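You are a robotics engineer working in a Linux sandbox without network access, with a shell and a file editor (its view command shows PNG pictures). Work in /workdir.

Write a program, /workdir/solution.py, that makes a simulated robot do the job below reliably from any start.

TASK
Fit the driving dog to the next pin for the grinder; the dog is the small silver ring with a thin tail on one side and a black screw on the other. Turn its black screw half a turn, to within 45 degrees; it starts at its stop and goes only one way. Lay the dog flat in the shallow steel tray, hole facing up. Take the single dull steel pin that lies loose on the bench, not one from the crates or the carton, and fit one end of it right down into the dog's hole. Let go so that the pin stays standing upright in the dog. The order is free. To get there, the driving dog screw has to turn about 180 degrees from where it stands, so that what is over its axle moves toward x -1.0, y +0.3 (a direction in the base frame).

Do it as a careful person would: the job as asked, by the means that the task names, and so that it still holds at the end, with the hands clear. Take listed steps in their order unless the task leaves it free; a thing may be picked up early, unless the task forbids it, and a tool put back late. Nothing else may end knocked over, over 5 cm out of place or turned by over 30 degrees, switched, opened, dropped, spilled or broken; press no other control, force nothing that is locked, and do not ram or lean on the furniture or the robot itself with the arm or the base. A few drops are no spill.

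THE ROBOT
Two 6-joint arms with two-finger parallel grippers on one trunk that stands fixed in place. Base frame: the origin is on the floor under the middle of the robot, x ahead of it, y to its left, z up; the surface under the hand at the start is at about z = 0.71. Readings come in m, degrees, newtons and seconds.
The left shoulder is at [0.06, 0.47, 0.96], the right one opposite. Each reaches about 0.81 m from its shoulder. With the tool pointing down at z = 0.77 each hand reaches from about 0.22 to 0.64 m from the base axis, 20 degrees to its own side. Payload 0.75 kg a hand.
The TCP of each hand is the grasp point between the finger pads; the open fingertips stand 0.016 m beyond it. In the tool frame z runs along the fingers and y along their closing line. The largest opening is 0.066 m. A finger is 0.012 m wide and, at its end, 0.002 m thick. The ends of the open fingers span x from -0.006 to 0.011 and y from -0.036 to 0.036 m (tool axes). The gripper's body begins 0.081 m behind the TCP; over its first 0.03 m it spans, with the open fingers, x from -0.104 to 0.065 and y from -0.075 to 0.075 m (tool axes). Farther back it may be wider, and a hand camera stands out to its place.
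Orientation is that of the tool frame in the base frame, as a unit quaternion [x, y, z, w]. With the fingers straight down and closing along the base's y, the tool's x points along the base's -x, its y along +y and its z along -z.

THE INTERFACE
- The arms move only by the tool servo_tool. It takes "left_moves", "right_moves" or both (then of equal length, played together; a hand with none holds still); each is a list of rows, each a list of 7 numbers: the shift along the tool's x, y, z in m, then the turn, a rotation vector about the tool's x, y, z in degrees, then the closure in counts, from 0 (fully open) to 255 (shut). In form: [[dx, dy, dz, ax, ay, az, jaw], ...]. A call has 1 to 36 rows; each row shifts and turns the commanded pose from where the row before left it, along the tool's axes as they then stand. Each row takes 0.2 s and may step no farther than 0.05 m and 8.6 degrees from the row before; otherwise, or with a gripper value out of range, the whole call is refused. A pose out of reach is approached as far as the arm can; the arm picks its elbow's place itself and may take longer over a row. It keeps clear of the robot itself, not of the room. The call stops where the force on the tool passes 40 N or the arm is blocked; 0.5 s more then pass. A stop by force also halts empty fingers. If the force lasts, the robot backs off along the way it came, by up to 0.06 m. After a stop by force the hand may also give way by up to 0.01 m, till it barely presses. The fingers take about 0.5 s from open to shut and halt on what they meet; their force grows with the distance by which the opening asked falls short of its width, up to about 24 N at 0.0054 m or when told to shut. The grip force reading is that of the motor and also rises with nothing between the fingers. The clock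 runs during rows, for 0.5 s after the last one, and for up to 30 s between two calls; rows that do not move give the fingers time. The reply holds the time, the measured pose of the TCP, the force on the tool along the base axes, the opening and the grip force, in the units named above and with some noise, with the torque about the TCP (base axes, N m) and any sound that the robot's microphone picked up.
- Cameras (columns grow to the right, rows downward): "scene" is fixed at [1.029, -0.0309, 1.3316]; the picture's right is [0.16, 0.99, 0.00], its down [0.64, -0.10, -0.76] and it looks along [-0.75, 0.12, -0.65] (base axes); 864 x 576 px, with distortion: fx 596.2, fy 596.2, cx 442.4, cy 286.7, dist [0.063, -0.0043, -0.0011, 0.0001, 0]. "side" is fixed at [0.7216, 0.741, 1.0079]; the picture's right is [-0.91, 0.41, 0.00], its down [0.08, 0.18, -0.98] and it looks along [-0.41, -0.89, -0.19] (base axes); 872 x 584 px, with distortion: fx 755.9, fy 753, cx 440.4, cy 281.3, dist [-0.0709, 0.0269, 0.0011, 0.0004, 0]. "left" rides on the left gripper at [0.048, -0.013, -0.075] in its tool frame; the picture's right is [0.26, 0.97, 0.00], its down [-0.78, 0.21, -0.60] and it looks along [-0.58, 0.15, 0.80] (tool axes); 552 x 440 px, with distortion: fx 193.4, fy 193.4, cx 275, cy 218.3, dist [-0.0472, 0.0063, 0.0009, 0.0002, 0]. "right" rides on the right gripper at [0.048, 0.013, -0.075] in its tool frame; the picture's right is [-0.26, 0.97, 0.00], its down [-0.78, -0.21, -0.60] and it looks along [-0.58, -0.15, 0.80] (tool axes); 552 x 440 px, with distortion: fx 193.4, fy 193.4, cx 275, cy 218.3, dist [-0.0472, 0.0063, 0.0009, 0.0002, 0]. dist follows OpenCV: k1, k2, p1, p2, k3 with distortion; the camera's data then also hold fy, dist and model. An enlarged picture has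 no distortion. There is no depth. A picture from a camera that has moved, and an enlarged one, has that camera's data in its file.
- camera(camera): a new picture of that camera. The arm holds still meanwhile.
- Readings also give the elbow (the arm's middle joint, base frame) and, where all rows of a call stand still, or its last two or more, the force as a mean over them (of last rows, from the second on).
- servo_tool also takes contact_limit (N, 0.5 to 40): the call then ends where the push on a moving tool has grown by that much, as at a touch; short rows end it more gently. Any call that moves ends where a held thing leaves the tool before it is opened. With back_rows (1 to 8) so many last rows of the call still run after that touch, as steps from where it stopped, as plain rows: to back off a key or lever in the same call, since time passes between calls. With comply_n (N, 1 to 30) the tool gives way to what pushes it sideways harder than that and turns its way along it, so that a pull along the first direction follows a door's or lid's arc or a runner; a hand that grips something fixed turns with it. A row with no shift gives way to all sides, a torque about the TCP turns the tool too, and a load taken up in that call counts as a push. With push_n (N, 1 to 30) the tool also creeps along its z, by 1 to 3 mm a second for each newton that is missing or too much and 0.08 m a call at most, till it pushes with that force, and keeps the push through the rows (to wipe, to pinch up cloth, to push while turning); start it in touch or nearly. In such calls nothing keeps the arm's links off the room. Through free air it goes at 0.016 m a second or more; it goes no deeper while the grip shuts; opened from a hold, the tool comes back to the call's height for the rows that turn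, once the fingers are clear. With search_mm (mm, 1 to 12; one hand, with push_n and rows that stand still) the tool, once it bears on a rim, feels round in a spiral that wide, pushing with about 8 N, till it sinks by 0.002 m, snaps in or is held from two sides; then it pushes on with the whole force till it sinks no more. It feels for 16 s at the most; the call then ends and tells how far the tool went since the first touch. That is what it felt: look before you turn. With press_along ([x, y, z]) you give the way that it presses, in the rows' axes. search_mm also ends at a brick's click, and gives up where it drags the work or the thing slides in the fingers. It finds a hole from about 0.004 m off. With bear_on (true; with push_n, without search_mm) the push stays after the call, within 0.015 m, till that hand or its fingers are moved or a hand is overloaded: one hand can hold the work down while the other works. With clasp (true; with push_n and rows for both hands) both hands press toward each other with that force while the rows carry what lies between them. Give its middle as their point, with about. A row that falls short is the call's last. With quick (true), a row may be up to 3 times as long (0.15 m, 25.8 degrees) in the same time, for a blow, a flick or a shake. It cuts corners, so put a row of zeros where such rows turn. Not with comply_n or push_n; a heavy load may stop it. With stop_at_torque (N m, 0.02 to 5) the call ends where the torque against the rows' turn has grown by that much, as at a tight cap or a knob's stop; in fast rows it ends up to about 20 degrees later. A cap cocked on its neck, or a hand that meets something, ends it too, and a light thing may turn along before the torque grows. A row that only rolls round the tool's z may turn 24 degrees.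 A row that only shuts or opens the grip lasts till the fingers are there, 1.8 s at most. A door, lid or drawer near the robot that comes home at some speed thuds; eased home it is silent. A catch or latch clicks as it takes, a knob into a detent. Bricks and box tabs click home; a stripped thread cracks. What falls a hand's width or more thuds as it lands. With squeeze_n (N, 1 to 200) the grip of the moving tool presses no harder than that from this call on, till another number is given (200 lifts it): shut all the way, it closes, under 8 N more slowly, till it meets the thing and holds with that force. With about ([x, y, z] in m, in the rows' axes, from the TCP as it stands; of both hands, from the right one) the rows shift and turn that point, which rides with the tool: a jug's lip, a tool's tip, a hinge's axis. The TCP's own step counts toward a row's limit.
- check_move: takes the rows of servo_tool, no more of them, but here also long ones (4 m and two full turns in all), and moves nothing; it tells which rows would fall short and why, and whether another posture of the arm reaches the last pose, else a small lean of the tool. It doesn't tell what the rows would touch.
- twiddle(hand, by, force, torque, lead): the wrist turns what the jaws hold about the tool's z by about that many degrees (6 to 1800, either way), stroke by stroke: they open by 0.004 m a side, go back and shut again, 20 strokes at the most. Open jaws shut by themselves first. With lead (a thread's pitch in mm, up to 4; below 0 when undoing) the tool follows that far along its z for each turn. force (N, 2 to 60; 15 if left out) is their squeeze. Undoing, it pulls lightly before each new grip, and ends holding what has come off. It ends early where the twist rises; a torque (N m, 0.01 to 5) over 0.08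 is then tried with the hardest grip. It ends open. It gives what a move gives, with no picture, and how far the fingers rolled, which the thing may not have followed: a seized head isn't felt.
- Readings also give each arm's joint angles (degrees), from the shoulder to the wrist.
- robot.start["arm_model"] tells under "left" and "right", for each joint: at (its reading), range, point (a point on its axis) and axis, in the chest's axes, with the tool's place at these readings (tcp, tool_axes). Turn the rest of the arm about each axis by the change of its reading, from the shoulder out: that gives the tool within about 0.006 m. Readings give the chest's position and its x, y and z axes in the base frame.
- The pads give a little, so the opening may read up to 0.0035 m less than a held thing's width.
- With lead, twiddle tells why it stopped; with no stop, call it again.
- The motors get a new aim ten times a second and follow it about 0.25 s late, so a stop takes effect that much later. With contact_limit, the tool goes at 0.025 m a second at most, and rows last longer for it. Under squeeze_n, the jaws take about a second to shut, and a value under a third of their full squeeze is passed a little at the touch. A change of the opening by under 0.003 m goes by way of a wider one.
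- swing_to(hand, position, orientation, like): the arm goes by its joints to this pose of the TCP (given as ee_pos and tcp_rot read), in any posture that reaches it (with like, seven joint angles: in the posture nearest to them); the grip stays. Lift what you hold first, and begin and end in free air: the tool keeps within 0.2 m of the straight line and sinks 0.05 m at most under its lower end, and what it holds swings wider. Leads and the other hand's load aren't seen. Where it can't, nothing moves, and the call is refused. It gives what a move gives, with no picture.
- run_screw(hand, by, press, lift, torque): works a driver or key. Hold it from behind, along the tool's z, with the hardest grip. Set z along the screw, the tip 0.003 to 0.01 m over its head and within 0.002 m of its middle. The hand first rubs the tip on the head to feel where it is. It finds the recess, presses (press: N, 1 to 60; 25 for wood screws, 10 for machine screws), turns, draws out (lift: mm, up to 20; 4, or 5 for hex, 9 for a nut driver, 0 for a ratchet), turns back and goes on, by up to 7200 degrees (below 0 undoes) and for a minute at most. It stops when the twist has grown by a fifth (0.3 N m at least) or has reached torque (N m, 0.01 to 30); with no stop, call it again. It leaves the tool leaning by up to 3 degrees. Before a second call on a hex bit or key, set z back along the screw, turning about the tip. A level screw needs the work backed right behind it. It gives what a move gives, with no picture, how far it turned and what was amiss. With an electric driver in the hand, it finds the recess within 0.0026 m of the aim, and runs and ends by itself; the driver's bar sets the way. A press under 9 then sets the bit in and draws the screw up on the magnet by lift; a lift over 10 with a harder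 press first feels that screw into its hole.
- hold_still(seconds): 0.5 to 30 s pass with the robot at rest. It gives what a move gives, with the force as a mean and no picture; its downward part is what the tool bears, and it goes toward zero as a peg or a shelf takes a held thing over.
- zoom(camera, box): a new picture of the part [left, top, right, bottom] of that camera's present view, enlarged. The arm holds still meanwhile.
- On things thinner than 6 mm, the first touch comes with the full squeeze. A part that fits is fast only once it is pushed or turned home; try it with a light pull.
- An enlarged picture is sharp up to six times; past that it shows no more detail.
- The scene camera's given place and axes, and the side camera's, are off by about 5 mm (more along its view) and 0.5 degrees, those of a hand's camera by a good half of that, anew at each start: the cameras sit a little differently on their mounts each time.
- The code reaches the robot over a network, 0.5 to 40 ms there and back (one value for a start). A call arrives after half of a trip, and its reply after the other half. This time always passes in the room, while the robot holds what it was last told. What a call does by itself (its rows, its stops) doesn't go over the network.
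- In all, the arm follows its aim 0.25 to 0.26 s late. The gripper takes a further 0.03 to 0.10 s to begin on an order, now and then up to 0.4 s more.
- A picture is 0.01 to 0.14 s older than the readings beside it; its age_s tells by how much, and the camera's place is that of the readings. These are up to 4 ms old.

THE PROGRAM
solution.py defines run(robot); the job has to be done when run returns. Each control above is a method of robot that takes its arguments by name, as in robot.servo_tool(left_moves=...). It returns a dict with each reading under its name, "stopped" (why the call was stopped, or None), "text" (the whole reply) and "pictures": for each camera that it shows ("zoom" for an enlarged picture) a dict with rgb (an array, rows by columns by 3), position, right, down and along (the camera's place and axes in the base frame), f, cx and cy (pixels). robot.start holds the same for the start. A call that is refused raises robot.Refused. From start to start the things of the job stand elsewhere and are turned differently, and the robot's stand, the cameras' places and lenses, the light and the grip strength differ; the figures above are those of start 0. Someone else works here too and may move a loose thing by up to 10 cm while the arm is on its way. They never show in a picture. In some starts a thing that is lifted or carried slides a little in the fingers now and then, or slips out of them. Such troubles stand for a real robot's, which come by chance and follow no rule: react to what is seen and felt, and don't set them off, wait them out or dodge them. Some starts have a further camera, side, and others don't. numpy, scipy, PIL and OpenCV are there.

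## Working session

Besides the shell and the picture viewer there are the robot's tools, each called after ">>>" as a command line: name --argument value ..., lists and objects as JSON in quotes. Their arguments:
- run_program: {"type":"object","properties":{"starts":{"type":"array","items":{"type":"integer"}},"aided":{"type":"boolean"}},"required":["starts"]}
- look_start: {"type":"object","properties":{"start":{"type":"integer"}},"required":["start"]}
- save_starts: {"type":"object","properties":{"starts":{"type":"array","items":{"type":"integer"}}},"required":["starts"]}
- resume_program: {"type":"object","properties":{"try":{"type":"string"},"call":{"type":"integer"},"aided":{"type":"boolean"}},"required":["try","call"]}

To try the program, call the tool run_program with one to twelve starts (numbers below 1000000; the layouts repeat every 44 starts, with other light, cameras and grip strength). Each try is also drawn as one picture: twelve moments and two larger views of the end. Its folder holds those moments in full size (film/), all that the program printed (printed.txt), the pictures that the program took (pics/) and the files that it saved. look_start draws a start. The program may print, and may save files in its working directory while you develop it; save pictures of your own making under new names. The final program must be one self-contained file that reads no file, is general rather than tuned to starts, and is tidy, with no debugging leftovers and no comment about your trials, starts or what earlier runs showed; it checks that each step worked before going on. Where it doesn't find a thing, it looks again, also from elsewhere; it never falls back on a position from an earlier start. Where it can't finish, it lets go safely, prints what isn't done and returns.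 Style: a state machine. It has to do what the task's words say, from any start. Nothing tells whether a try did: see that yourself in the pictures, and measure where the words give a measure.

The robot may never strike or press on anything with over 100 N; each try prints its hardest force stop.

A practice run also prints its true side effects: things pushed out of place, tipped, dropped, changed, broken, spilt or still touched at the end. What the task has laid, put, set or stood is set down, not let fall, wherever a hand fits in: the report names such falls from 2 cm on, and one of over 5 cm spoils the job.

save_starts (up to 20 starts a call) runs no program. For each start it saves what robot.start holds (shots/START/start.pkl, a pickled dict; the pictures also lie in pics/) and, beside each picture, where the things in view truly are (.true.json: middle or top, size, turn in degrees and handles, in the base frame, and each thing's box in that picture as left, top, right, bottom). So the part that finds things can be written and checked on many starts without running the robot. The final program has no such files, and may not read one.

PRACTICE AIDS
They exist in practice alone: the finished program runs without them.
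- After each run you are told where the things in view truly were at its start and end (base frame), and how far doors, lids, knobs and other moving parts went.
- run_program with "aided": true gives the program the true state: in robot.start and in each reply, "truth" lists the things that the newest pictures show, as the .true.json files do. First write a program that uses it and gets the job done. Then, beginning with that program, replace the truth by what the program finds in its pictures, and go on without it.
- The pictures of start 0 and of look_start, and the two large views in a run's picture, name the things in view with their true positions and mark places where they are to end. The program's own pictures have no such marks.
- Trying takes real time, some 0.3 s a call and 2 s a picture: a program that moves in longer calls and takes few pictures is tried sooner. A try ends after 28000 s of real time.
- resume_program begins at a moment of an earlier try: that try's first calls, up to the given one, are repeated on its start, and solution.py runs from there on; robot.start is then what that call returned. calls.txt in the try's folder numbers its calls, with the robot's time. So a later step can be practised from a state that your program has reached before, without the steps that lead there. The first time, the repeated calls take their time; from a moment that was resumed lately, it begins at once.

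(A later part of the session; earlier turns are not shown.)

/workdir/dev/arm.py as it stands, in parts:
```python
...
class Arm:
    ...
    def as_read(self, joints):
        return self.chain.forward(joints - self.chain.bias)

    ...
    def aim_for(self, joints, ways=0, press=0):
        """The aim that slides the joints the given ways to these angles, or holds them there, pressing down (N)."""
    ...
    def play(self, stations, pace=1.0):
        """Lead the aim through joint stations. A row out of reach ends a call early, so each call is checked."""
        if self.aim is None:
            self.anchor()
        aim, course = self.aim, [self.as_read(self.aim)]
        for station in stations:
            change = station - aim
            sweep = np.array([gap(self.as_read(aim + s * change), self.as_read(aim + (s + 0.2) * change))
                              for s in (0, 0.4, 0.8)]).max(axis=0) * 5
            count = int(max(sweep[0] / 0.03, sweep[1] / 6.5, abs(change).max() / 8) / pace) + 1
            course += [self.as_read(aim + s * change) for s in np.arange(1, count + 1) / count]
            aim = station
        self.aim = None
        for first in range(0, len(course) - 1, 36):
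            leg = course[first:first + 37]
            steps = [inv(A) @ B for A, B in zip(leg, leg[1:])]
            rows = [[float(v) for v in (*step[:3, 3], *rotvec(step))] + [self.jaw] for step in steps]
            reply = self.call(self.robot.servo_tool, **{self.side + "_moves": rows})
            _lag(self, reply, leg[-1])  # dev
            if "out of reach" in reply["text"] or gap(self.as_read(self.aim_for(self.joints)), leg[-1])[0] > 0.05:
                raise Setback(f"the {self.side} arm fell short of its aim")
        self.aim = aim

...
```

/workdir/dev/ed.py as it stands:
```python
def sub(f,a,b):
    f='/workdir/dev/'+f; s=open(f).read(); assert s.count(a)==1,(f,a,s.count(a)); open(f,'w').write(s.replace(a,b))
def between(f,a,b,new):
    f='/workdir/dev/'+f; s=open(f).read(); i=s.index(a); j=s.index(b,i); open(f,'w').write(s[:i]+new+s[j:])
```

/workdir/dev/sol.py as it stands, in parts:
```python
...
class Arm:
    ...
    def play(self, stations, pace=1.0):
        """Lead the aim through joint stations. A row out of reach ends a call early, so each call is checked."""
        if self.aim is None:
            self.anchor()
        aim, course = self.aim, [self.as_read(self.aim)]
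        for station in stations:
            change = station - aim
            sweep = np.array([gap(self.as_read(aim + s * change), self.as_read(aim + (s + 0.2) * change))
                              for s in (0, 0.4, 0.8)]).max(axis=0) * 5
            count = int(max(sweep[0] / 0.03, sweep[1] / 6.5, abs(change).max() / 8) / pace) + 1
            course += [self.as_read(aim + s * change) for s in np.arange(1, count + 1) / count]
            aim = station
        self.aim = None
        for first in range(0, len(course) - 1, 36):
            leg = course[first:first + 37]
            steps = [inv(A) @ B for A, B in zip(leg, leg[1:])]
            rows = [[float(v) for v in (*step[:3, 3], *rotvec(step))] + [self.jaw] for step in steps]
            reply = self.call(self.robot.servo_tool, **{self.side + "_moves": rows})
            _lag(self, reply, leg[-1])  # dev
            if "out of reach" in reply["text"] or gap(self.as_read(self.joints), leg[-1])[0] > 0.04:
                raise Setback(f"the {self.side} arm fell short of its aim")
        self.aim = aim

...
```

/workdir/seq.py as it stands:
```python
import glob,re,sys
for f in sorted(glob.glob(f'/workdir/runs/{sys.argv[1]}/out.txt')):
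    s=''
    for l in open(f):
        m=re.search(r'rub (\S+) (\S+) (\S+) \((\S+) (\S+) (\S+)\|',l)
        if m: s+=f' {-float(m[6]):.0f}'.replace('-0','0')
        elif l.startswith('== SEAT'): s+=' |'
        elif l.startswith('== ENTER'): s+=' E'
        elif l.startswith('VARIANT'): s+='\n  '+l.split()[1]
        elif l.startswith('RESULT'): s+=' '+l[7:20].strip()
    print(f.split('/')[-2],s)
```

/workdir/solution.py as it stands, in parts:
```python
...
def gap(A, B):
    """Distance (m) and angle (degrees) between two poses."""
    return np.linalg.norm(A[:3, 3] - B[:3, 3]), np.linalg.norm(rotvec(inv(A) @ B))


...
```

>>> run_program --starts '[208,212,213,214,215,216,217,218,219,177,178,179]'

```text
start 208: the program ran to its end; ended at 374 s after 158 calls; force stops 0; side effects: none; picture: runs/062_start208/film.png
truly, at the start (base frame, m): driving dog screw middle [0.415, 0.096, 0.717], turned to 0.0 degrees (shut 0.0, open 450.0); driving dog middle [0.455, 0.074, 0.717], turned 152.0 degrees; steel tray top [0.632, 0.137, 0.713], turned 36.0 degrees; unground steel pin middle [0.355, -0.096, 0.716], turned -97.0 degrees; driving dog bore top [0.44, 0.082, 0.71], turned 132.0 degrees; steel tray middle [0.632, 0.137, 0.722], turned 36.0 degrees; supplies drawer middle [0.465, 0.5, 0.607], slid to 0.0 (shut 0.0, open 0.3); red reject bin middle [0.68, -0.29, 0.772], turned -90.0 degrees; index card middle [0.79, -0.06, 0.711], turned -90.0 degrees
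truly, at the end (base frame, m): driving dog screw middle [0.645, 0.134, 0.721], turned to 179.8 degrees (shut 0.0, open 450.0); driving dog middle [0.602, 0.12, 0.721], turned 19.0 degrees; steel tray top [0.632, 0.136, 0.713], turned 36.0 degrees; unground steel pin middle [0.618, 0.125, 0.789], turned -13.0 degrees; driving dog bore top [0.618, 0.125, 0.714], turned -1.0 degrees; red reject bin middle [0.68, -0.29, 0.772], turned -90.0 degrees
truly, parts that move: driving dog screw turns from 0 (shut) to 450 (open) degrees: 0 at the start, 0 to 179.8 on the way, 179.8 at the end; supplies drawer slides from 0 (shut) to 300 (open) mm: 0 at the start, 0 to 0 on the way, 0 at the end; screw tip slides from 0 (shut) to 1 (open) mm: 0.5 at the start, 0.5 to 0.5 on the way, 0.5 at the end; comparator arm turns from 0 (shut) to 100 (open) degrees: 100 at the start, 100 to 100 on the way, 100 at the end
Done: the screw is turned by 180 degrees and the pin stands in the dog, in the tray.

start 212: the program ran to its end; ended at 330 s after 137 calls; force stops 0; side effects: none; picture: runs/062_start212/film.png
truly, at the start (base frame, m): driving dog screw middle [0.296, -0.016, 0.717], turned to 0.0 degrees (shut 0.0, open 450.0); driving dog middle [0.28, -0.059, 0.717], turned 71.0 degrees; steel tray top [0.56, 0.029, 0.713], turned -154.0 degrees; unground steel pin middle [0.428, -0.195, 0.716], turned 45.0 degrees; driving dog bore top [0.286, -0.043, 0.71], turned 51.0 degrees; steel tray middle [0.56, 0.029, 0.722], turned -154.0 degrees; supplies drawer middle [0.415, 0.35, 0.607], slid to 0.0 (shut 0.0, open 0.3); red reject bin middle [0.63, -0.44, 0.772], turned -90.0 degrees; tool drawer middle [0.415, -0.15, 0.607], slid to 0.0 (shut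 0.0, open 0.3); index card middle [0.74, -0.21, 0.711], turned -90.0 degrees
truly, at the end (base frame, m): driving dog screw middle [0.561, 0.011, 0.721], turned to 180.5 degrees (shut 0.0, open 450.0); driving dog middle [0.525, -0.016, 0.721], turned 36.0 degrees; steel tray top [0.56, 0.029, 0.713], turned -154.0 degrees; unground steel pin middle [0.538, -0.006, 0.789], turned 107.0 degrees; driving dog bore top [0.538, -0.006, 0.714], turned 16.0 degrees; red reject bin middle [0.63, -0.44, 0.772], turned -90.0 degrees; ground steel pin middle [0.677, 0.654, 0.822], turned -173.0 degrees; grey pin crate middle [0.668, 0.689, 0.858], turned 97.0 degrees; ground steel pin middle [0.676, 0.666, 0.822], turned -173.0 degrees; ground steel pin middle [0.672, 0.678, 0.822], turned -173.0 degrees; ground steel pin middle [0.673, 0.697, 0.832], turned 7.0 degrees; ground steel pin middle [0.673, 0.691, 0.822], turned -173.0 degrees; ground steel pin middle [0.671, 0.709, 0.832], turned 7.0 degrees; ground steel pin middle [0.668, 0.721, 0.832], turned -173.0 degrees
truly, parts that move: driving dog screw turns from 0 (shut) to 450 (open) degrees: 0 at the start, 0 to 180.5 on the way, 180.5 at the end; supplies drawer slides from 0 (shut) to 300 (open) mm: 0 at the start, 0 to 0 on the way, 0 at the end; tool drawer slides from 0 (shut) to 300 (open) mm: 0 at the start, 0 to 0 on the way, 0 at the end; comparator plunger slides from 0 (shut) to 5 (open) mm: -0 at the start, -0 to -0 on the way, -0 at the end; screw tip slides from 0 (shut) to 1 (open) mm: 0.5 at the start, 0.5 to 0.5 on the way, 0.5 at the end; comparator arm turns from 0 (shut) to 100 (open) degrees: 100 at the start, 100 to 100 on the way, 100 at the end; comparator needle turns from -140 (shut)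 to 140 (open) degrees: -135 at the start, -135 to -135 on the way, -135 at the end
Done: the screw is turned by 180 degrees and the pin stands in the dog, in the tray.

start 213: the program ran to its end; ended at 316 s after 135 calls; force stops 0; side effects: none; picture: runs/062_start213/film.png
truly, at the start (base frame, m): driving dog screw middle [0.339, 0.108, 0.717], turned to 0.0 degrees (shut 0.0, open 450.0); driving dog middle [0.313, 0.072, 0.717], turned 55.0 degrees; steel tray top [0.581, -0.037, 0.713], turned 7.0 degrees; unground steel pin middle [0.327, -0.133, 0.716], turned -10.0 degrees; driving dog bore top [0.323, 0.085, 0.71], turned 35.0 degrees; tool drawer middle [0.415, -0.15, 0.607], slid to 0.0 (shut 0.0, open 0.3); steel tray middle [0.581, -0.037, 0.722], turned 7.0 degrees
truly, at the end (base frame, m): driving dog screw middle [0.577, -0.062, 0.721], turned to 181.1 degrees (shut 0.0, open 450.0); driving dog middle [0.532, -0.065, 0.721], turned 3.0 degrees; steel tray top [0.581, -0.037, 0.713], turned 7.0 degrees; unground steel pin middle [0.548, -0.064, 0.789], turned -179.0 degrees; driving dog bore top [0.548, -0.064, 0.714], turned -17.0 degrees; red reject bin middle [0.63, -0.44, 0.772], turned -90.0 degrees; grey pin crate middle [0.668, 0.689, 0.858], turned 97.0 degrees; ground steel pin middle [0.673, 0.697, 0.832], turned 7.0 degrees; ground steel pin middle [0.673, 0.691, 0.822], turned -173.0 degrees; ground steel pin middle [0.671, 0.709, 0.832], turned 7.0 degrees; ground steel pin middle [0.668, 0.721, 0.832], turned -173.0 degrees
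truly, parts that move: driving dog screw turns from 0 (shut) to 450 (open) degrees: 0 at the start, 0 to 181.1 on the way, 181.1 at the end; tool drawer slides from 0 (shut) to 300 (open) mm: 0 at the start, 0 to 0 on the way, 0 at the end; screw tip slides from 0 (shut) to 1 (open) mm: 0.5 at the start, 0.5 to 0.5 on the way, 0.5 at the end; comparator plunger slides from 0 (shut) to 5 (open) mm: -0 at the start, -0 to -0 on the way, -0 at the end; comparator arm turns from 0 (shut) to 100 (open) degrees: 100 at the start, 100 to 100 on the way, 100 at the end; comparator needle turns from -140 (shut) to 140 (open) degrees: -135 at the start, -135 to -135 on the way, -135 at the end
GRIP: the right arm was stopped: stopped in row 9 (right hand): the held thing left the tool; the commanded pose is now the measured one
Done: the screw is turned by 180 degrees and the pin stands in the dog, in the tray.

start 214: the program ran to its end; ended at 387 s after 159 calls; force stops 0; side effects: none; picture: runs/062_start214/film.png
truly, at the start (base frame, m): driving dog screw middle [0.419, 0.073, 0.717], turned to 0.0 degrees (shut 0.0, open 450.0); driving dog middle [0.413, 0.029, 0.717], turned 82.0 degrees; steel tray top [0.59, 0.065, 0.713], turned 135.0 degrees; unground steel pin middle [0.404, -0.122, 0.716], turned -115.0 degrees; driving dog bore top [0.415, 0.045, 0.71], turned 62.0 degrees; steel tray middle [0.59, 0.065, 0.722], turned 135.0 degrees; supplies drawer middle [0.465, 0.35, 0.607], slid to 0.0 (shut 0.0, open 0.3); tool drawer middle [0.465, -0.15, 0.607], slid to 0.0 (shut 0.0, open 0.3)
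truly, at the end (base frame, m): driving dog screw middle [0.56, 0.029, 0.721], turned to 179.7 degrees (shut 0.0, open 450.0); driving dog middle [0.542, 0.071, 0.721], turned -67.0 degrees; steel tray top [0.59, 0.065, 0.713], turned 135.0 degrees; unground steel pin middle [0.549, 0.056, 0.789], turned 40.0 degrees; driving dog bore top [0.549, 0.056, 0.714], turned -87.0 degrees; red reject bin middle [0.68, -0.44, 0.772], turned -90.0 degrees; ground steel pin middle [0.734, 0.593, 0.822], turned -173.0 degrees; ground steel pin middle [0.732, 0.605, 0.822], turned -173.0 degrees; ground steel pin middle [0.73, 0.617, 0.822], turned -173.0 degrees; ground steel pin middle [0.731, 0.63, 0.822], turned -173.0 degrees; ground steel pin middle [0.73, 0.642, 0.822], turned 7.0 degrees; grey pin crate middle [0.718, 0.689, 0.858], turned 97.0 degrees
truly, parts that move: driving dog screw turns from 0 (shut) to 450 (open) degrees: 0 at the start, 0 to 179.7 on the way, 179.7 at the end; supplies drawer slides from 0 (shut) to 300 (open) mm: 0 at the start, 0 to 0 on the way, 0 at the end; tool drawer slides from 0 (shut) to 300 (open) mm: 0 at the start, 0 to 0 on the way, 0 at the end; screw tip slides from 0 (shut) to 1 (open) mm: 0.5 at the start, 0.5 to 0.5 on the way, 0.5 at the end; comparator plunger slides from 0 (shut) to 5 (open) mm: -0 at the start, -0 to -0 on the way, -0 at the end; comparator arm turns from 0 (shut) to 100 (open) degrees: 100 at the start, 100 to 100 on the way, 100 at the end
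Done: the screw is turned by 179 degrees and the pin stands in the dog, in the tray.

start 215: the program ran to its end; ended at 311 s after 126 calls; force stops 0; side effects: none; picture: runs/062_start215/film.png
truly, at the start (base frame, m): driving dog screw middle [0.494, -0.067, 0.717], turned to 0.0 degrees (shut 0.0, open 450.0); driving dog middle [0.47, -0.105, 0.717], turned 58.0 degrees; steel tray top [0.636, -0.066, 0.713], turned 160.0 degrees; unground steel pin middle [0.402, -0.272, 0.716], turned 72.0 degrees; driving dog bore top [0.479, -0.091, 0.71], turned 38.0 degrees; red reject bin middle [0.68, -0.49, 0.772], turned -90.0 degrees; tool drawer middle [0.465, -0.2, 0.607], slid to 0.0 (shut 0.0, open 0.3); steel tray middle [0.636, -0.066, 0.722], turned 160.0 degrees; index card middle [0.79, -0.26, 0.711], turned -90.0 degrees; rubber stamp middle [0.8, -0.12, 0.749], turned 90.0 degrees; ink pad middle [0.87, -0.42, 0.718], turned 180.0 degrees
truly, at the end (base frame, m): driving dog screw middle [0.605, -0.028, 0.721], turned to 180.3 degrees (shut 0.0, open 450.0); driving dog middle [0.572, -0.059, 0.721], turned 44.0 degrees; steel tray top [0.636, -0.066, 0.713], turned 160.0 degrees; unground steel pin middle [0.584, -0.048, 0.789], turned 165.0 degrees; driving dog bore top [0.584, -0.048, 0.714], turned 24.0 degrees; red reject bin middle [0.68, -0.49, 0.772], turned -90.0 degrees; grey pin crate middle [0.718, 0.639, 0.858], turned 97.0 degrees; ground steel pin middle [0.718, 0.671, 0.832], turned -173.0 degrees; ground steel pin middle [0.718, 0.684, 0.832], turned -173.0 degrees; ground steel pin middle [0.714, 0.695, 0.832], turned -173.0 degrees
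truly, parts that move: driving dog screw turns from 0 (shut) to 450 (open) degrees: 0 at the start, 0 to 180.6 on the way, 180.3 at the end; tool drawer slides from 0 (shut) to 300 (open) mm: 0 at the start, 0 to 0 on the way, 0 at the end; supplies drawer slides from 0 (shut) to 300 (open) mm: 0 at the start, 0 to 0 on the way, 0 at the end; screw tip slides from 0 (shut) to 1 (open) mm: 0.5 at the start, 0.5 to 0.5 on the way, 0.5 at the end; comparator plunger slides from 0 (shut) to 5 (open) mm: -0 at the start, -0 to -0 on the way, -0 at the end; comparator arm turns from 0 (shut) to 100 (open) degrees: 100 at the start, 100 to 100 on the way, 100 at the end; comparator needle turns from -140 (shut) to 140 (open) degrees: -135 at the start, -135 to -135 on the way, -135 at the end
Done: the screw is turned by 180 degrees and the pin stands in the dog, in the tray.

start 216: the program ran to its end; ended at 398 s after 180 calls; force stops 0; side effects: none; picture: runs/062_start216/film.png
truly, at the start (base frame, m): driving dog screw middle [0.273, -0.061, 0.717], turned to 0.0 degrees (shut 0.0, open 450.0); driving dog middle [0.23, -0.048, 0.717], turned -16.0 degrees; steel tray top [0.494, -0.067, 0.713], turned 6.0 degrees; unground steel pin middle [0.375, -0.222, 0.716], turned 180.0 degrees; driving dog bore top [0.246, -0.053, 0.71], turned -36.0 degrees; red reject bin middle [0.58, -0.44, 0.772], turned -90.0 degrees; steel tray middle [0.494, -0.067, 0.722], turned 6.0 degrees; index card middle [0.69, -0.21, 0.711], turned -90.0 degrees; ink pad middle [0.77, -0.37, 0.718], turned 180.0 degrees
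truly, at the end (base frame, m): driving dog screw middle [0.513, -0.035, 0.721], turned to 181.0 degrees (shut 0.0, open 450.0); driving dog middle [0.483, -0.068, 0.721], turned 48.0 degrees; steel tray top [0.494, -0.067, 0.713], turned 6.0 degrees; unground steel pin middle [0.494, -0.056, 0.789], turned 22.0 degrees; driving dog bore top [0.494, -0.056, 0.714], turned 28.0 degrees; red reject bin middle [0.58, -0.44, 0.772], turned -90.0 degrees; grey pin crate middle [0.618, 0.689, 0.858], turned 97.0 degrees; lower grey crate middle [0.618, 0.689, 0.761], turned 97.0 degrees
truly, parts that move: driving dog screw turns from 0 (shut) to 450 (open) degrees: 0 at the start, 0 to 181 on the way, 181 at the end; tool drawer slides from 0 (shut) to 300 (open) mm: 0 at the start, 0 to 0 on the way, 0 at the end; supplies drawer slides from 0 (shut) to 300 (open) mm: 0 at the start, 0 to 0 on the way, 0 at the end; screw tip slides from 0 (shut) to 1 (open) mm: 0.5 at the start, 0.5 to 0.5 on the way, 0.5 at the end; comparator arm turns from 0 (shut) to 100 (open) degrees: 100 at the start, 100 to 100 on the way, 100 at the end
REACH: the dog doesn't show where it was
GRIP: the right arm was stopped: stopped in row 8 (right hand): the held thing left the tool; the commanded pose is now the measured one
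GRIP: the right arm was stopped: stopped in row 8 (right hand): the held thing left the tool; the commanded pose is now the measured one
Done: the screw is turned by 180 degrees and the pin stands in the dog, in the tray.

start 217: the program ran to its end; ended at 300 s after 125 calls; force stops 0; side effects: none; picture: runs/062_start217/film.png
truly, at the start (base frame, m): driving dog screw middle [0.463, 0.07, 0.717], turned to 0.0 degrees (shut 0.0, open 450.0); driving dog middle [0.448, 0.027, 0.717], turned 71.0 degrees; steel tray top [0.503, -0.184, 0.713], turned 36.0 degrees; unground steel pin middle [0.288, -0.19, 0.716], turned 62.0 degrees; driving dog bore top [0.453, 0.043, 0.71], turned 51.0 degrees; steel tray middle [0.503, -0.184, 0.722], turned 36.0 degrees; tool drawer middle [0.399, -0.188, 0.607], slid to 0.0 (shut 0.0, open 0.3); rubber stamp middle [0.693, -0.368, 0.749], turned 45.0 degrees; index card middle [0.587, -0.46, 0.711], turned -135.0 degrees; red reject bin middle [0.346, -0.545, 0.772], turned -135.0 degrees
truly, at the end (base frame, m): driving dog screw middle [0.464, -0.171, 0.721], turned to 180.8 degrees (shut 0.0, open 450.0); driving dog middle [0.471, -0.215, 0.721], turned 100.0 degrees; steel tray top [0.503, -0.184, 0.713], turned 36.0 degrees; unground steel pin middle [0.469, -0.199, 0.789], turned 48.0 degrees; driving dog bore top [0.468, -0.199, 0.714], turned 80.0 degrees; red reject bin middle [0.346, -0.545, 0.772], turned -135.0 degrees; index card middle [0.587, -0.46, 0.711], turned -135.0 degrees; rubber stamp middle [0.693, -0.368, 0.749], turned 45.0 degrees; steel tray middle [0.503, -0.184, 0.722], turned 36.0 degrees; ink pad middle [0.53, -0.629, 0.718], turned 135.0 degrees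; paint brush middle [0.693, -0.523, 0.718], turned -137.0 degrees
truly, parts that move: driving dog screw turns from 0 (shut) to 450 (open) degrees: 0 at the start, 0 to 180.8 on the way, 180.8 at the end; tool drawer slides from 0 (shut) to 300 (open) mm: 0 at the start, 0 to 0 on the way, 0 at the end; supplies drawer slides from 0 (shut) to 300 (open) mm: 0 at the start, 0 to 0 on the way, 0 at the end; screw tip slides from 0 (shut) to 1 (open) mm: 0.5 at the start, 0.5 to 0.5 on the way, 0.5 at the end
Done: the screw is turned by 180 degrees and the pin stands in the dog, in the tray.

start 218: the program ran to its end; ended at 297 s after 122 calls; force stops 0; side effects: none; picture: runs/062_start218/film.png
truly, at the start (base frame, m): driving dog screw middle [0.322, 0.03, 0.717], turned to 0.0 degrees (shut 0.0, open 450.0); driving dog middle [0.317, -0.015, 0.717], turned 85.0 degrees; steel tray top [0.562, -0.05, 0.713], turned -5.0 degrees; unground steel pin middle [0.32, -0.18, 0.716], turned 143.0 degrees; driving dog bore top [0.319, 0.001, 0.71], turned 65.0 degrees; steel tray middle [0.562, -0.05, 0.722], turned -5.0 degrees; tool drawer middle [0.415, -0.1, 0.607], slid to 0.0 (shut 0.0, open 0.3); red reject bin middle [0.63, -0.39, 0.772], turned -90.0 degrees; index card middle [0.74, -0.16, 0.711], turned -90.0 degrees; rubber stamp middle [0.75, -0.02, 0.749], turned 90.0 degrees; supplies drawer middle [0.415, 0.4, 0.607], slid to 0.0 (shut 0.0, open 0.3)
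truly, at the end (base frame, m): driving dog screw middle [0.546, -0.024, 0.721], turned to 180.8 degrees (shut 0.0, open 450.0); driving dog middle [0.513, -0.054, 0.721], turned 42.0 degrees; steel tray top [0.56, -0.048, 0.713], turned -5.0 degrees; unground steel pin middle [0.525, -0.043, 0.789], turned 75.0 degrees; driving dog bore top [0.525, -0.043, 0.714], turned 22.0 degrees; red reject bin middle [0.63, -0.39, 0.772], turned -90.0 degrees; supplies drawer middle [0.415, 0.4, 0.607], slid to 0.0 (shut 0.0, open 0.3)
truly, parts that move: driving dog screw turns from 0 (shut) to 450 (open) degrees: 0 at the start, 0 to 180.8 on the way, 180.8 at the end; tool drawer slides from 0 (shut) to 300 (open) mm: 0 at the start, 0 to 0 on the way, 0 at the end; supplies drawer slides from 0 (shut) to 300 (open) mm: 0 at the start, 0 to 0 on the way, 0 at the end; screw tip slides from 0 (shut) to 1 (open) mm: 0.5 at the start, 0.5 to 0.5 on the way, 0.5 at the end; comparator plunger slides from 0 (shut) to 5 (open) mm: -0 at the start, -0 to -0 on the way, -0 at the end; comparator arm turns from 0 (shut) to 100 (open) degrees: 100 at the start, 100 to 100 on the way, 100 at the end
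Done: the screw is turned by 180 degrees and the pin stands in the dog, in the tray.

start 219: the program ran to its end; ended at 311 s after 120 calls; force stops 0; side effects: none; picture: runs/062_start219/film.png
truly, at the start (base frame, m): driving dog screw middle [0.407, 0.121, 0.717], turned to 0.0 degrees (shut 0.0, open 450.0); driving dog middle [0.396, 0.077, 0.717], turned 76.0 degrees; steel tray top [0.552, 0.067, 0.713], turned 15.0 degrees; unground steel pin middle [0.294, -0.099, 0.716], turned 124.0 degrees; driving dog bore top [0.4, 0.093, 0.71], turned 56.0 degrees; steel tray middle [0.552, 0.067, 0.722], turned 15.0 degrees; tool drawer middle [0.415, -0.15, 0.607], slid to 0.0 (shut 0.0, open 0.3); supplies drawer middle [0.415, 0.35, 0.607], slid to 0.0 (shut 0.0, open 0.3)
truly, at the end (base frame, m): driving dog screw middle [0.509, 0.018, 0.721], turned to 180.7 degrees (shut 0.0, open 450.0); driving dog middle [0.501, 0.063, 0.721], turned -79.0 degrees; steel tray top [0.552, 0.067, 0.713], turned 15.0 degrees; unground steel pin middle [0.504, 0.047, 0.789], turned 96.0 degrees; driving dog bore top [0.504, 0.046, 0.714], turned -99.0 degrees; red reject bin middle [0.63, -0.44, 0.772], turned -90.0 degrees; grey pin crate middle [0.668, 0.689, 0.858], turned 97.0 degrees; ground steel pin middle [0.673, 0.697, 0.832], turned 7.0 degrees; ground steel pin middle [0.671, 0.709, 0.832], turned 7.0 degrees; ground steel pin middle [0.668, 0.721, 0.832], turned -173.0 degrees
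truly, parts that move: driving dog screw turns from 0 (shut) to 450 (open) degrees: 0 at the start, 0 to 180.7 on the way, 180.7 at the end; tool drawer slides from 0 (shut) to 300 (open) mm: 0 at the start, 0 to 0 on the way, 0 at the end; supplies drawer slides from 0 (shut) to 300 (open) mm: 0 at the start, 0 to 0 on the way, 0 at the end; comparator plunger slides from 0 (shut) to 5 (open) mm: -0 at the start, -0 to -0 on the way, -0 at the end; comparator arm turns from 0 (shut) to 100 (open) degrees: 100 at the start, 100 to 100 on the way, 100 at the end; comparator needle turns from -140 (shut) to 140 (open) degrees: -135 at the start, -135 to -135 on the way, -135 at the end; screw tip slides from 0 (shut) to 1 (open) mm: 0.5 at the start, 0.5 to 0.5 on the way, 0.5 at the end
Done: the screw is turned by 180 degrees and the pin stands in the dog, in the tray.

start 177: the program ran to its end; ended at 310 s after 133 calls; force stops 0; side effects: none; picture: runs/062_start177/film.png
truly, at the start (base frame, m): driving dog screw middle [0.475, -0.082, 0.717], turned to 0.0 degrees (shut 0.0, open 450.0); driving dog middle [0.483, -0.126, 0.717], turned 100.0 degrees; steel tray top [0.621, -0.311, 0.713], turned -39.0 degrees; unground steel pin middle [0.382, -0.31, 0.716], turned -135.0 degrees; driving dog bore top [0.48, -0.11, 0.71], turned 80.0 degrees; steel tray middle [0.621, -0.311, 0.722], turned -39.0 degrees; red reject bin middle [0.417, -0.615, 0.772], turned -135.0 degrees; tool drawer middle [0.47, -0.259, 0.607], slid to 0.0 (shut 0.0, open 0.3)
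truly, at the end (base frame, m): driving dog screw middle [0.599, -0.24, 0.721], turned to 182.1 degrees (shut 0.0, open 450.0); driving dog middle [0.586, -0.283, 0.721], turned 74.0 degrees; steel tray top [0.621, -0.311, 0.713], turned -39.0 degrees; unground steel pin middle [0.591, -0.268, 0.789], turned 98.0 degrees; driving dog bore top [0.591, -0.268, 0.714], turned 54.0 degrees; red reject bin middle [0.417, -0.615, 0.772], turned -135.0 degrees; steel tray middle [0.621, -0.311, 0.722], turned -39.0 degrees; index card middle [0.657, -0.53, 0.711], turned -135.0 degrees; rubber stamp middle [0.764, -0.439, 0.749], turned 45.0 degrees
truly, parts that move: driving dog screw turns from 0 (shut) to 450 (open) degrees: 0 at the start, 0 to 182.1 on the way, 182.1 at the end; tool drawer slides from 0 (shut) to 300 (open) mm: 0 at the start, 0 to 0 on the way, 0 at the end; supplies drawer slides from 0 (shut) to 300 (open) mm: 0 at the start, 0 to 0 on the way, 0 at the end; screw tip slides from 0 (shut) to 1 (open) mm: 0.5 at the start, 0.5 to 0.5 on the way, 0.5 at the end
Done: the screw is turned by 180 degrees and the pin stands in the dog, in the tray.

start 178: the program ran to its end; ended at 410 s after 169 calls; force stops 0; side effects: none; picture: runs/062_start178/film.png
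truly, at the start (base frame, m): driving dog screw middle [0.375, 0.104, 0.717], turned to 0.0 degrees (shut 0.0, open 450.0); driving dog middle [0.406, 0.136, 0.717], turned -134.0 degrees; steel tray top [0.631, 0.21, 0.713], turned -139.0 degrees; unground steel pin middle [0.485, -0.083, 0.716], turned 18.0 degrees; driving dog bore top [0.395, 0.124, 0.71], turned -154.0 degrees; steel tray middle [0.631, 0.21, 0.722], turned -139.0 degrees; tool drawer middle [0.515, -0.05, 0.607], slid to 0.0 (shut 0.0, open 0.3); supplies drawer middle [0.515, 0.45, 0.607], slid to 0.0 (shut 0.0, open 0.3)
truly, at the end (base frame, m): driving dog screw middle [0.659, 0.214, 0.721], turned to 181.3 degrees (shut 0.0, open 450.0); driving dog middle [0.615, 0.205, 0.721], turned 12.0 degrees; steel tray top [0.632, 0.21, 0.713], turned -138.0 degrees; unground steel pin middle [0.631, 0.208, 0.789], turned -62.0 degrees; driving dog bore top [0.632, 0.208, 0.714], turned -8.0 degrees; red reject bin middle [0.73, -0.34, 0.772], turned -90.0 degrees; steel tray middle [0.632, 0.21, 0.722], turned -138.0 degrees
truly, parts that move: driving dog screw turns from 0 (shut) to 450 (open) degrees: 0 at the start, 0 to 181.3 on the way, 181.3 at the end; tool drawer slides from 0 (shut) to 300 (open) mm: 0 at the start, 0 to 0 on the way, 0 at the end; supplies drawer slides from 0 (shut) to 300 (open) mm: 0 at the start, 0 to 0 on the way, 0 at the end; screw tip slides from 0 (shut) to 1 (open) mm: 0.5 at the start, 0.5 to 0.5 on the way, 0.5 at the end; comparator arm turns from 0 (shut) to 100 (open) degrees: 100 at the start, 100 to 100 on the way, 100 at the end
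GRIP: the pin doesn't show where it was
Done: the screw is turned by 180 degrees and the pin stands in the dog, in the tray.

start 179: the program ran to its end; ended at 374 s after 158 calls; force stops 0; side effects: none; picture: runs/062_start179/film.png
truly, at the start (base frame, m): driving dog screw middle [0.369, 0.038, 0.717], turned to 0.0 degrees (shut 0.0, open 450.0); driving dog middle [0.398, 0.072, 0.717], turned -132.0 degrees; steel tray top [0.6, 0.252, 0.713], turned -152.0 degrees; unground steel pin middle [0.603, -0.071, 0.716], turned 170.0 degrees; driving dog bore top [0.387, 0.059, 0.71], turned -152.0 degrees; steel tray middle [0.6, 0.252, 0.722], turned -152.0 degrees; tool drawer middle [0.612, 0.046, 0.607], slid to 0.0 (shut 0.0, open 0.3); supplies drawer middle [0.259, 0.399, 0.607], slid to 0.0 (shut 0.0, open 0.3)
truly, at the end (base frame, m): driving dog screw middle [0.642, 0.265, 0.721], turned to 181.4 degrees (shut 0.0, open 450.0); driving dog middle [0.599, 0.253, 0.721], turned 16.0 degrees; steel tray top [0.6, 0.252, 0.713], turned -152.0 degrees; unground steel pin middle [0.615, 0.258, 0.789], turned -53.0 degrees; driving dog bore top [0.615, 0.258, 0.714], turned -4.0 degrees; steel tray middle [0.6, 0.252, 0.722], turned -152.0 degrees; comparator arm middle [0.771, 0.601, 0.867], turned to 100.0 degrees (shut 0.0, open 100.0)
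truly, parts that move: driving dog screw turns from 0 (shut) to 450 (open) degrees: 0 at the start, 0 to 181.4 on the way, 181.4 at the end; tool drawer slides from 0 (shut) to 300 (open) mm: 0 at the start, 0 to 0 on the way, 0 at the end; supplies drawer slides from 0 (shut) to 300 (open) mm: 0 at the start, 0 to 0 on the way, 0 at the end; screw tip slides from 0 (shut) to 1 (open) mm: 0.5 at the start, 0.5 to 0.5 on the way, 0.5 at the end; comparator arm turns from 0 (shut) to 100 (open) degrees: 100 at the start, 100 to 100 on the way, 100 at the end
Done: the screw is turned by 180 degrees and the pin stands in the dog, in the tray.
```

```bash
cd /workdir; python3 seq.py "062_*"; grep -l BUG runs/062_*/out.txt; grep -c LAG runs/062_*/out.txt; grep -h LAG runs/062_*/out.txt | sort -k4 -n -r | head -12 | cut -c1-260; grep LAG runs/062_*/out.txt | grep -E "reach|short" | cut -c1-330; grep SETBACK runs/062_*/out.txt | cut -c1-170
```

```text
062_start177  E 1 2 2 1 2 2 2 4 | 7 8 10 13 14 14
062_start178  E -1 1 2 2 2 2 1 2 2 | 7 8 10 12 13 13
062_start179  E 0 3 7 | 8 9 11 13 14 14
062_start208  E -3 -2 2 1 3 3 4 | 5 7 9 12 13 13
062_start212  E 0 0 3 4 | 6 8 8 10 12 12 12 12
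062_start213  E 0 4 5 | 7 9 10 12 13 14
062_start214  E -1 0 0 2 2 5 | 6 8 10 13 13 13
062_start215  E 0 1 2 2 2 4 | 6 8 9 12 12 13
062_start216  E 0 0 4 | 7 8 10 12 13 13
062_start217  E 0 1 2 2 4 | 5 6 9 11 14 12 13 13
062_start218  E 0 0 5 | 8 9 10 13 13 13
062_start219  E -2 -1 2 4 | 6 7 9 11 12 13 12 13
runs/062_start177/out.txt:54
runs/062_start178/out.txt:76
runs/062_start179/out.txt:66
runs/062_start208/out.txt:70
runs/062_start212/out.txt:40
runs/062_start213/out.txt:42
runs/062_start214/out.txt:74
runs/062_start215/out.txt:52
runs/062_start216/out.txt:25
runs/062_start217/out.txt:17
runs/062_start218/out.txt:28
runs/062_start219/out.txt:34
LAG right 123 33.6 3.1 [ 43.43  58.43  75.17 -12.7  -32.02  25.  ] []
LAG right 144 33.5 3.1 [ 46.13  63.09  70.44  -2.7  -29.     5.8 ] []
LAG right 140 32.7 3.1 [ 43.83  63.15  72.15 -10.2  -34.71  21.6 ] []
LAG left 135 32.2 3.0 [ 38.62  53.26  67.35 -54.21  29.18  79.6 ] []
LAG right 115 32.1 3.1 [ 52.91  58.9   61.36 -68.81  38.17  90.9 ] []
LAG right 71 32.0 3.2 [43.18 63.95 46.41  1.79 54.49  6.1 ] []
LAG right 143 31.8 3.0 [ 45.66  62.99  70.62  -4.49 -29.9    9.  ] []
LAG right 142 31.7 2.9 [ 44.98  63.08  71.06  -6.6  -31.5   13.7 ] []
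LAG right 141 31.7 3.0 [ 44.35  63.21  71.39  -8.79 -33.    18.1 ] []
LAG right 133 31.6 2.8 [ 43.96  62.74  71.81  -9.7  -34.18  21.5 ] []
LAG right 145 31.5 2.8 [ 46.59  63.24  70.    -0.8  -28.41   2.6 ] []
LAG right 73 31.3 3.1 [43.22 63.92 46.3   1.8  54.4   6.2 ] []
runs/062_start178/out.txt:SETBACK GRIP the pin doesn't show where it was 
runs/062_start213/out.txt:SETBACK GRIP the right arm was stopped: stopped in row 9 (right hand): the held thing left the tool; the commanded pose is now the measured one 
runs/062_start216/out.txt:SETBACK REACH the dog doesn't show where it was 
runs/062_start216/out.txt:SETBACK GRIP the right arm was stopped: stopped in row 8 (right hand): the held thing left the tool; the commanded pose is now the measured one 
runs/062_start216/out.txt:SETBACK GRIP the right arm was stopped: stopped in row 8 (right hand): the held thing left the tool; the commanded pose is now the measured one 
```

```bash
cd /workdir/dev; python3 - <<'E'
from ed import *
sub('arm.py','''gap(self.as_read(self.joints), leg[-1])[0] > 0.04:''','''gap(self.as_read(self.aim_for(self.joints)), leg[-1])[0] > 0.05:''')
E
python3 build.py final; cd ..; cp solution.py final_v4.py; awk 'length>120' solution.py; diff final_v3.py final_v4.py; grep -nE "trace|_lag|_move\(|truth|pickle|open\(|# dev|import os" solution.py
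```

```text
708a709
>         return reply
730c731
<         """Lead the aim through joint stations."""
---
>         """Lead the aim through joint stations. A row out of reach ends a call early, so each call is checked."""
733c734
<         rows, aim, last = [], self.aim, self.as_read(self.aim)
---
>         aim, course = self.aim, [self.as_read(self.aim)]
739,742c740
<             for s in np.arange(1, count + 1) / count:
<                 here = self.as_read(aim + s * change)
<                 step, last = inv(last) @ here, here
<                 rows.append([float(v) for v in (*step[:3, 3], *rotvec(step))] + [self.jaw])
---
>             course += [self.as_read(aim + s * change) for s in np.arange(1, count + 1) / count]
745,746c743,749
<         for first in range(0, len(rows), 36):
<             self.call(self.robot.servo_tool, **{self.side + "_moves": rows[first:first + 36]})
---
>         for first in range(0, len(course) - 1, 36):
>             leg = course[first:first + 37]
>             steps = [inv(A) @ B for A, B in zip(leg, leg[1:])]
>             rows = [[float(v) for v in (*step[:3, 3], *rotvec(step))] + [self.jaw] for step in steps]
>             reply = self.call(self.robot.servo_tool, **{self.side + "_moves": rows})
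>             if "out of reach" in reply["text"] or gap(self.as_read(self.aim_for(self.joints)), leg[-1])[0] > 0.05:
>                 raise Setback(f"the {self.side} arm fell short of its aim")
```

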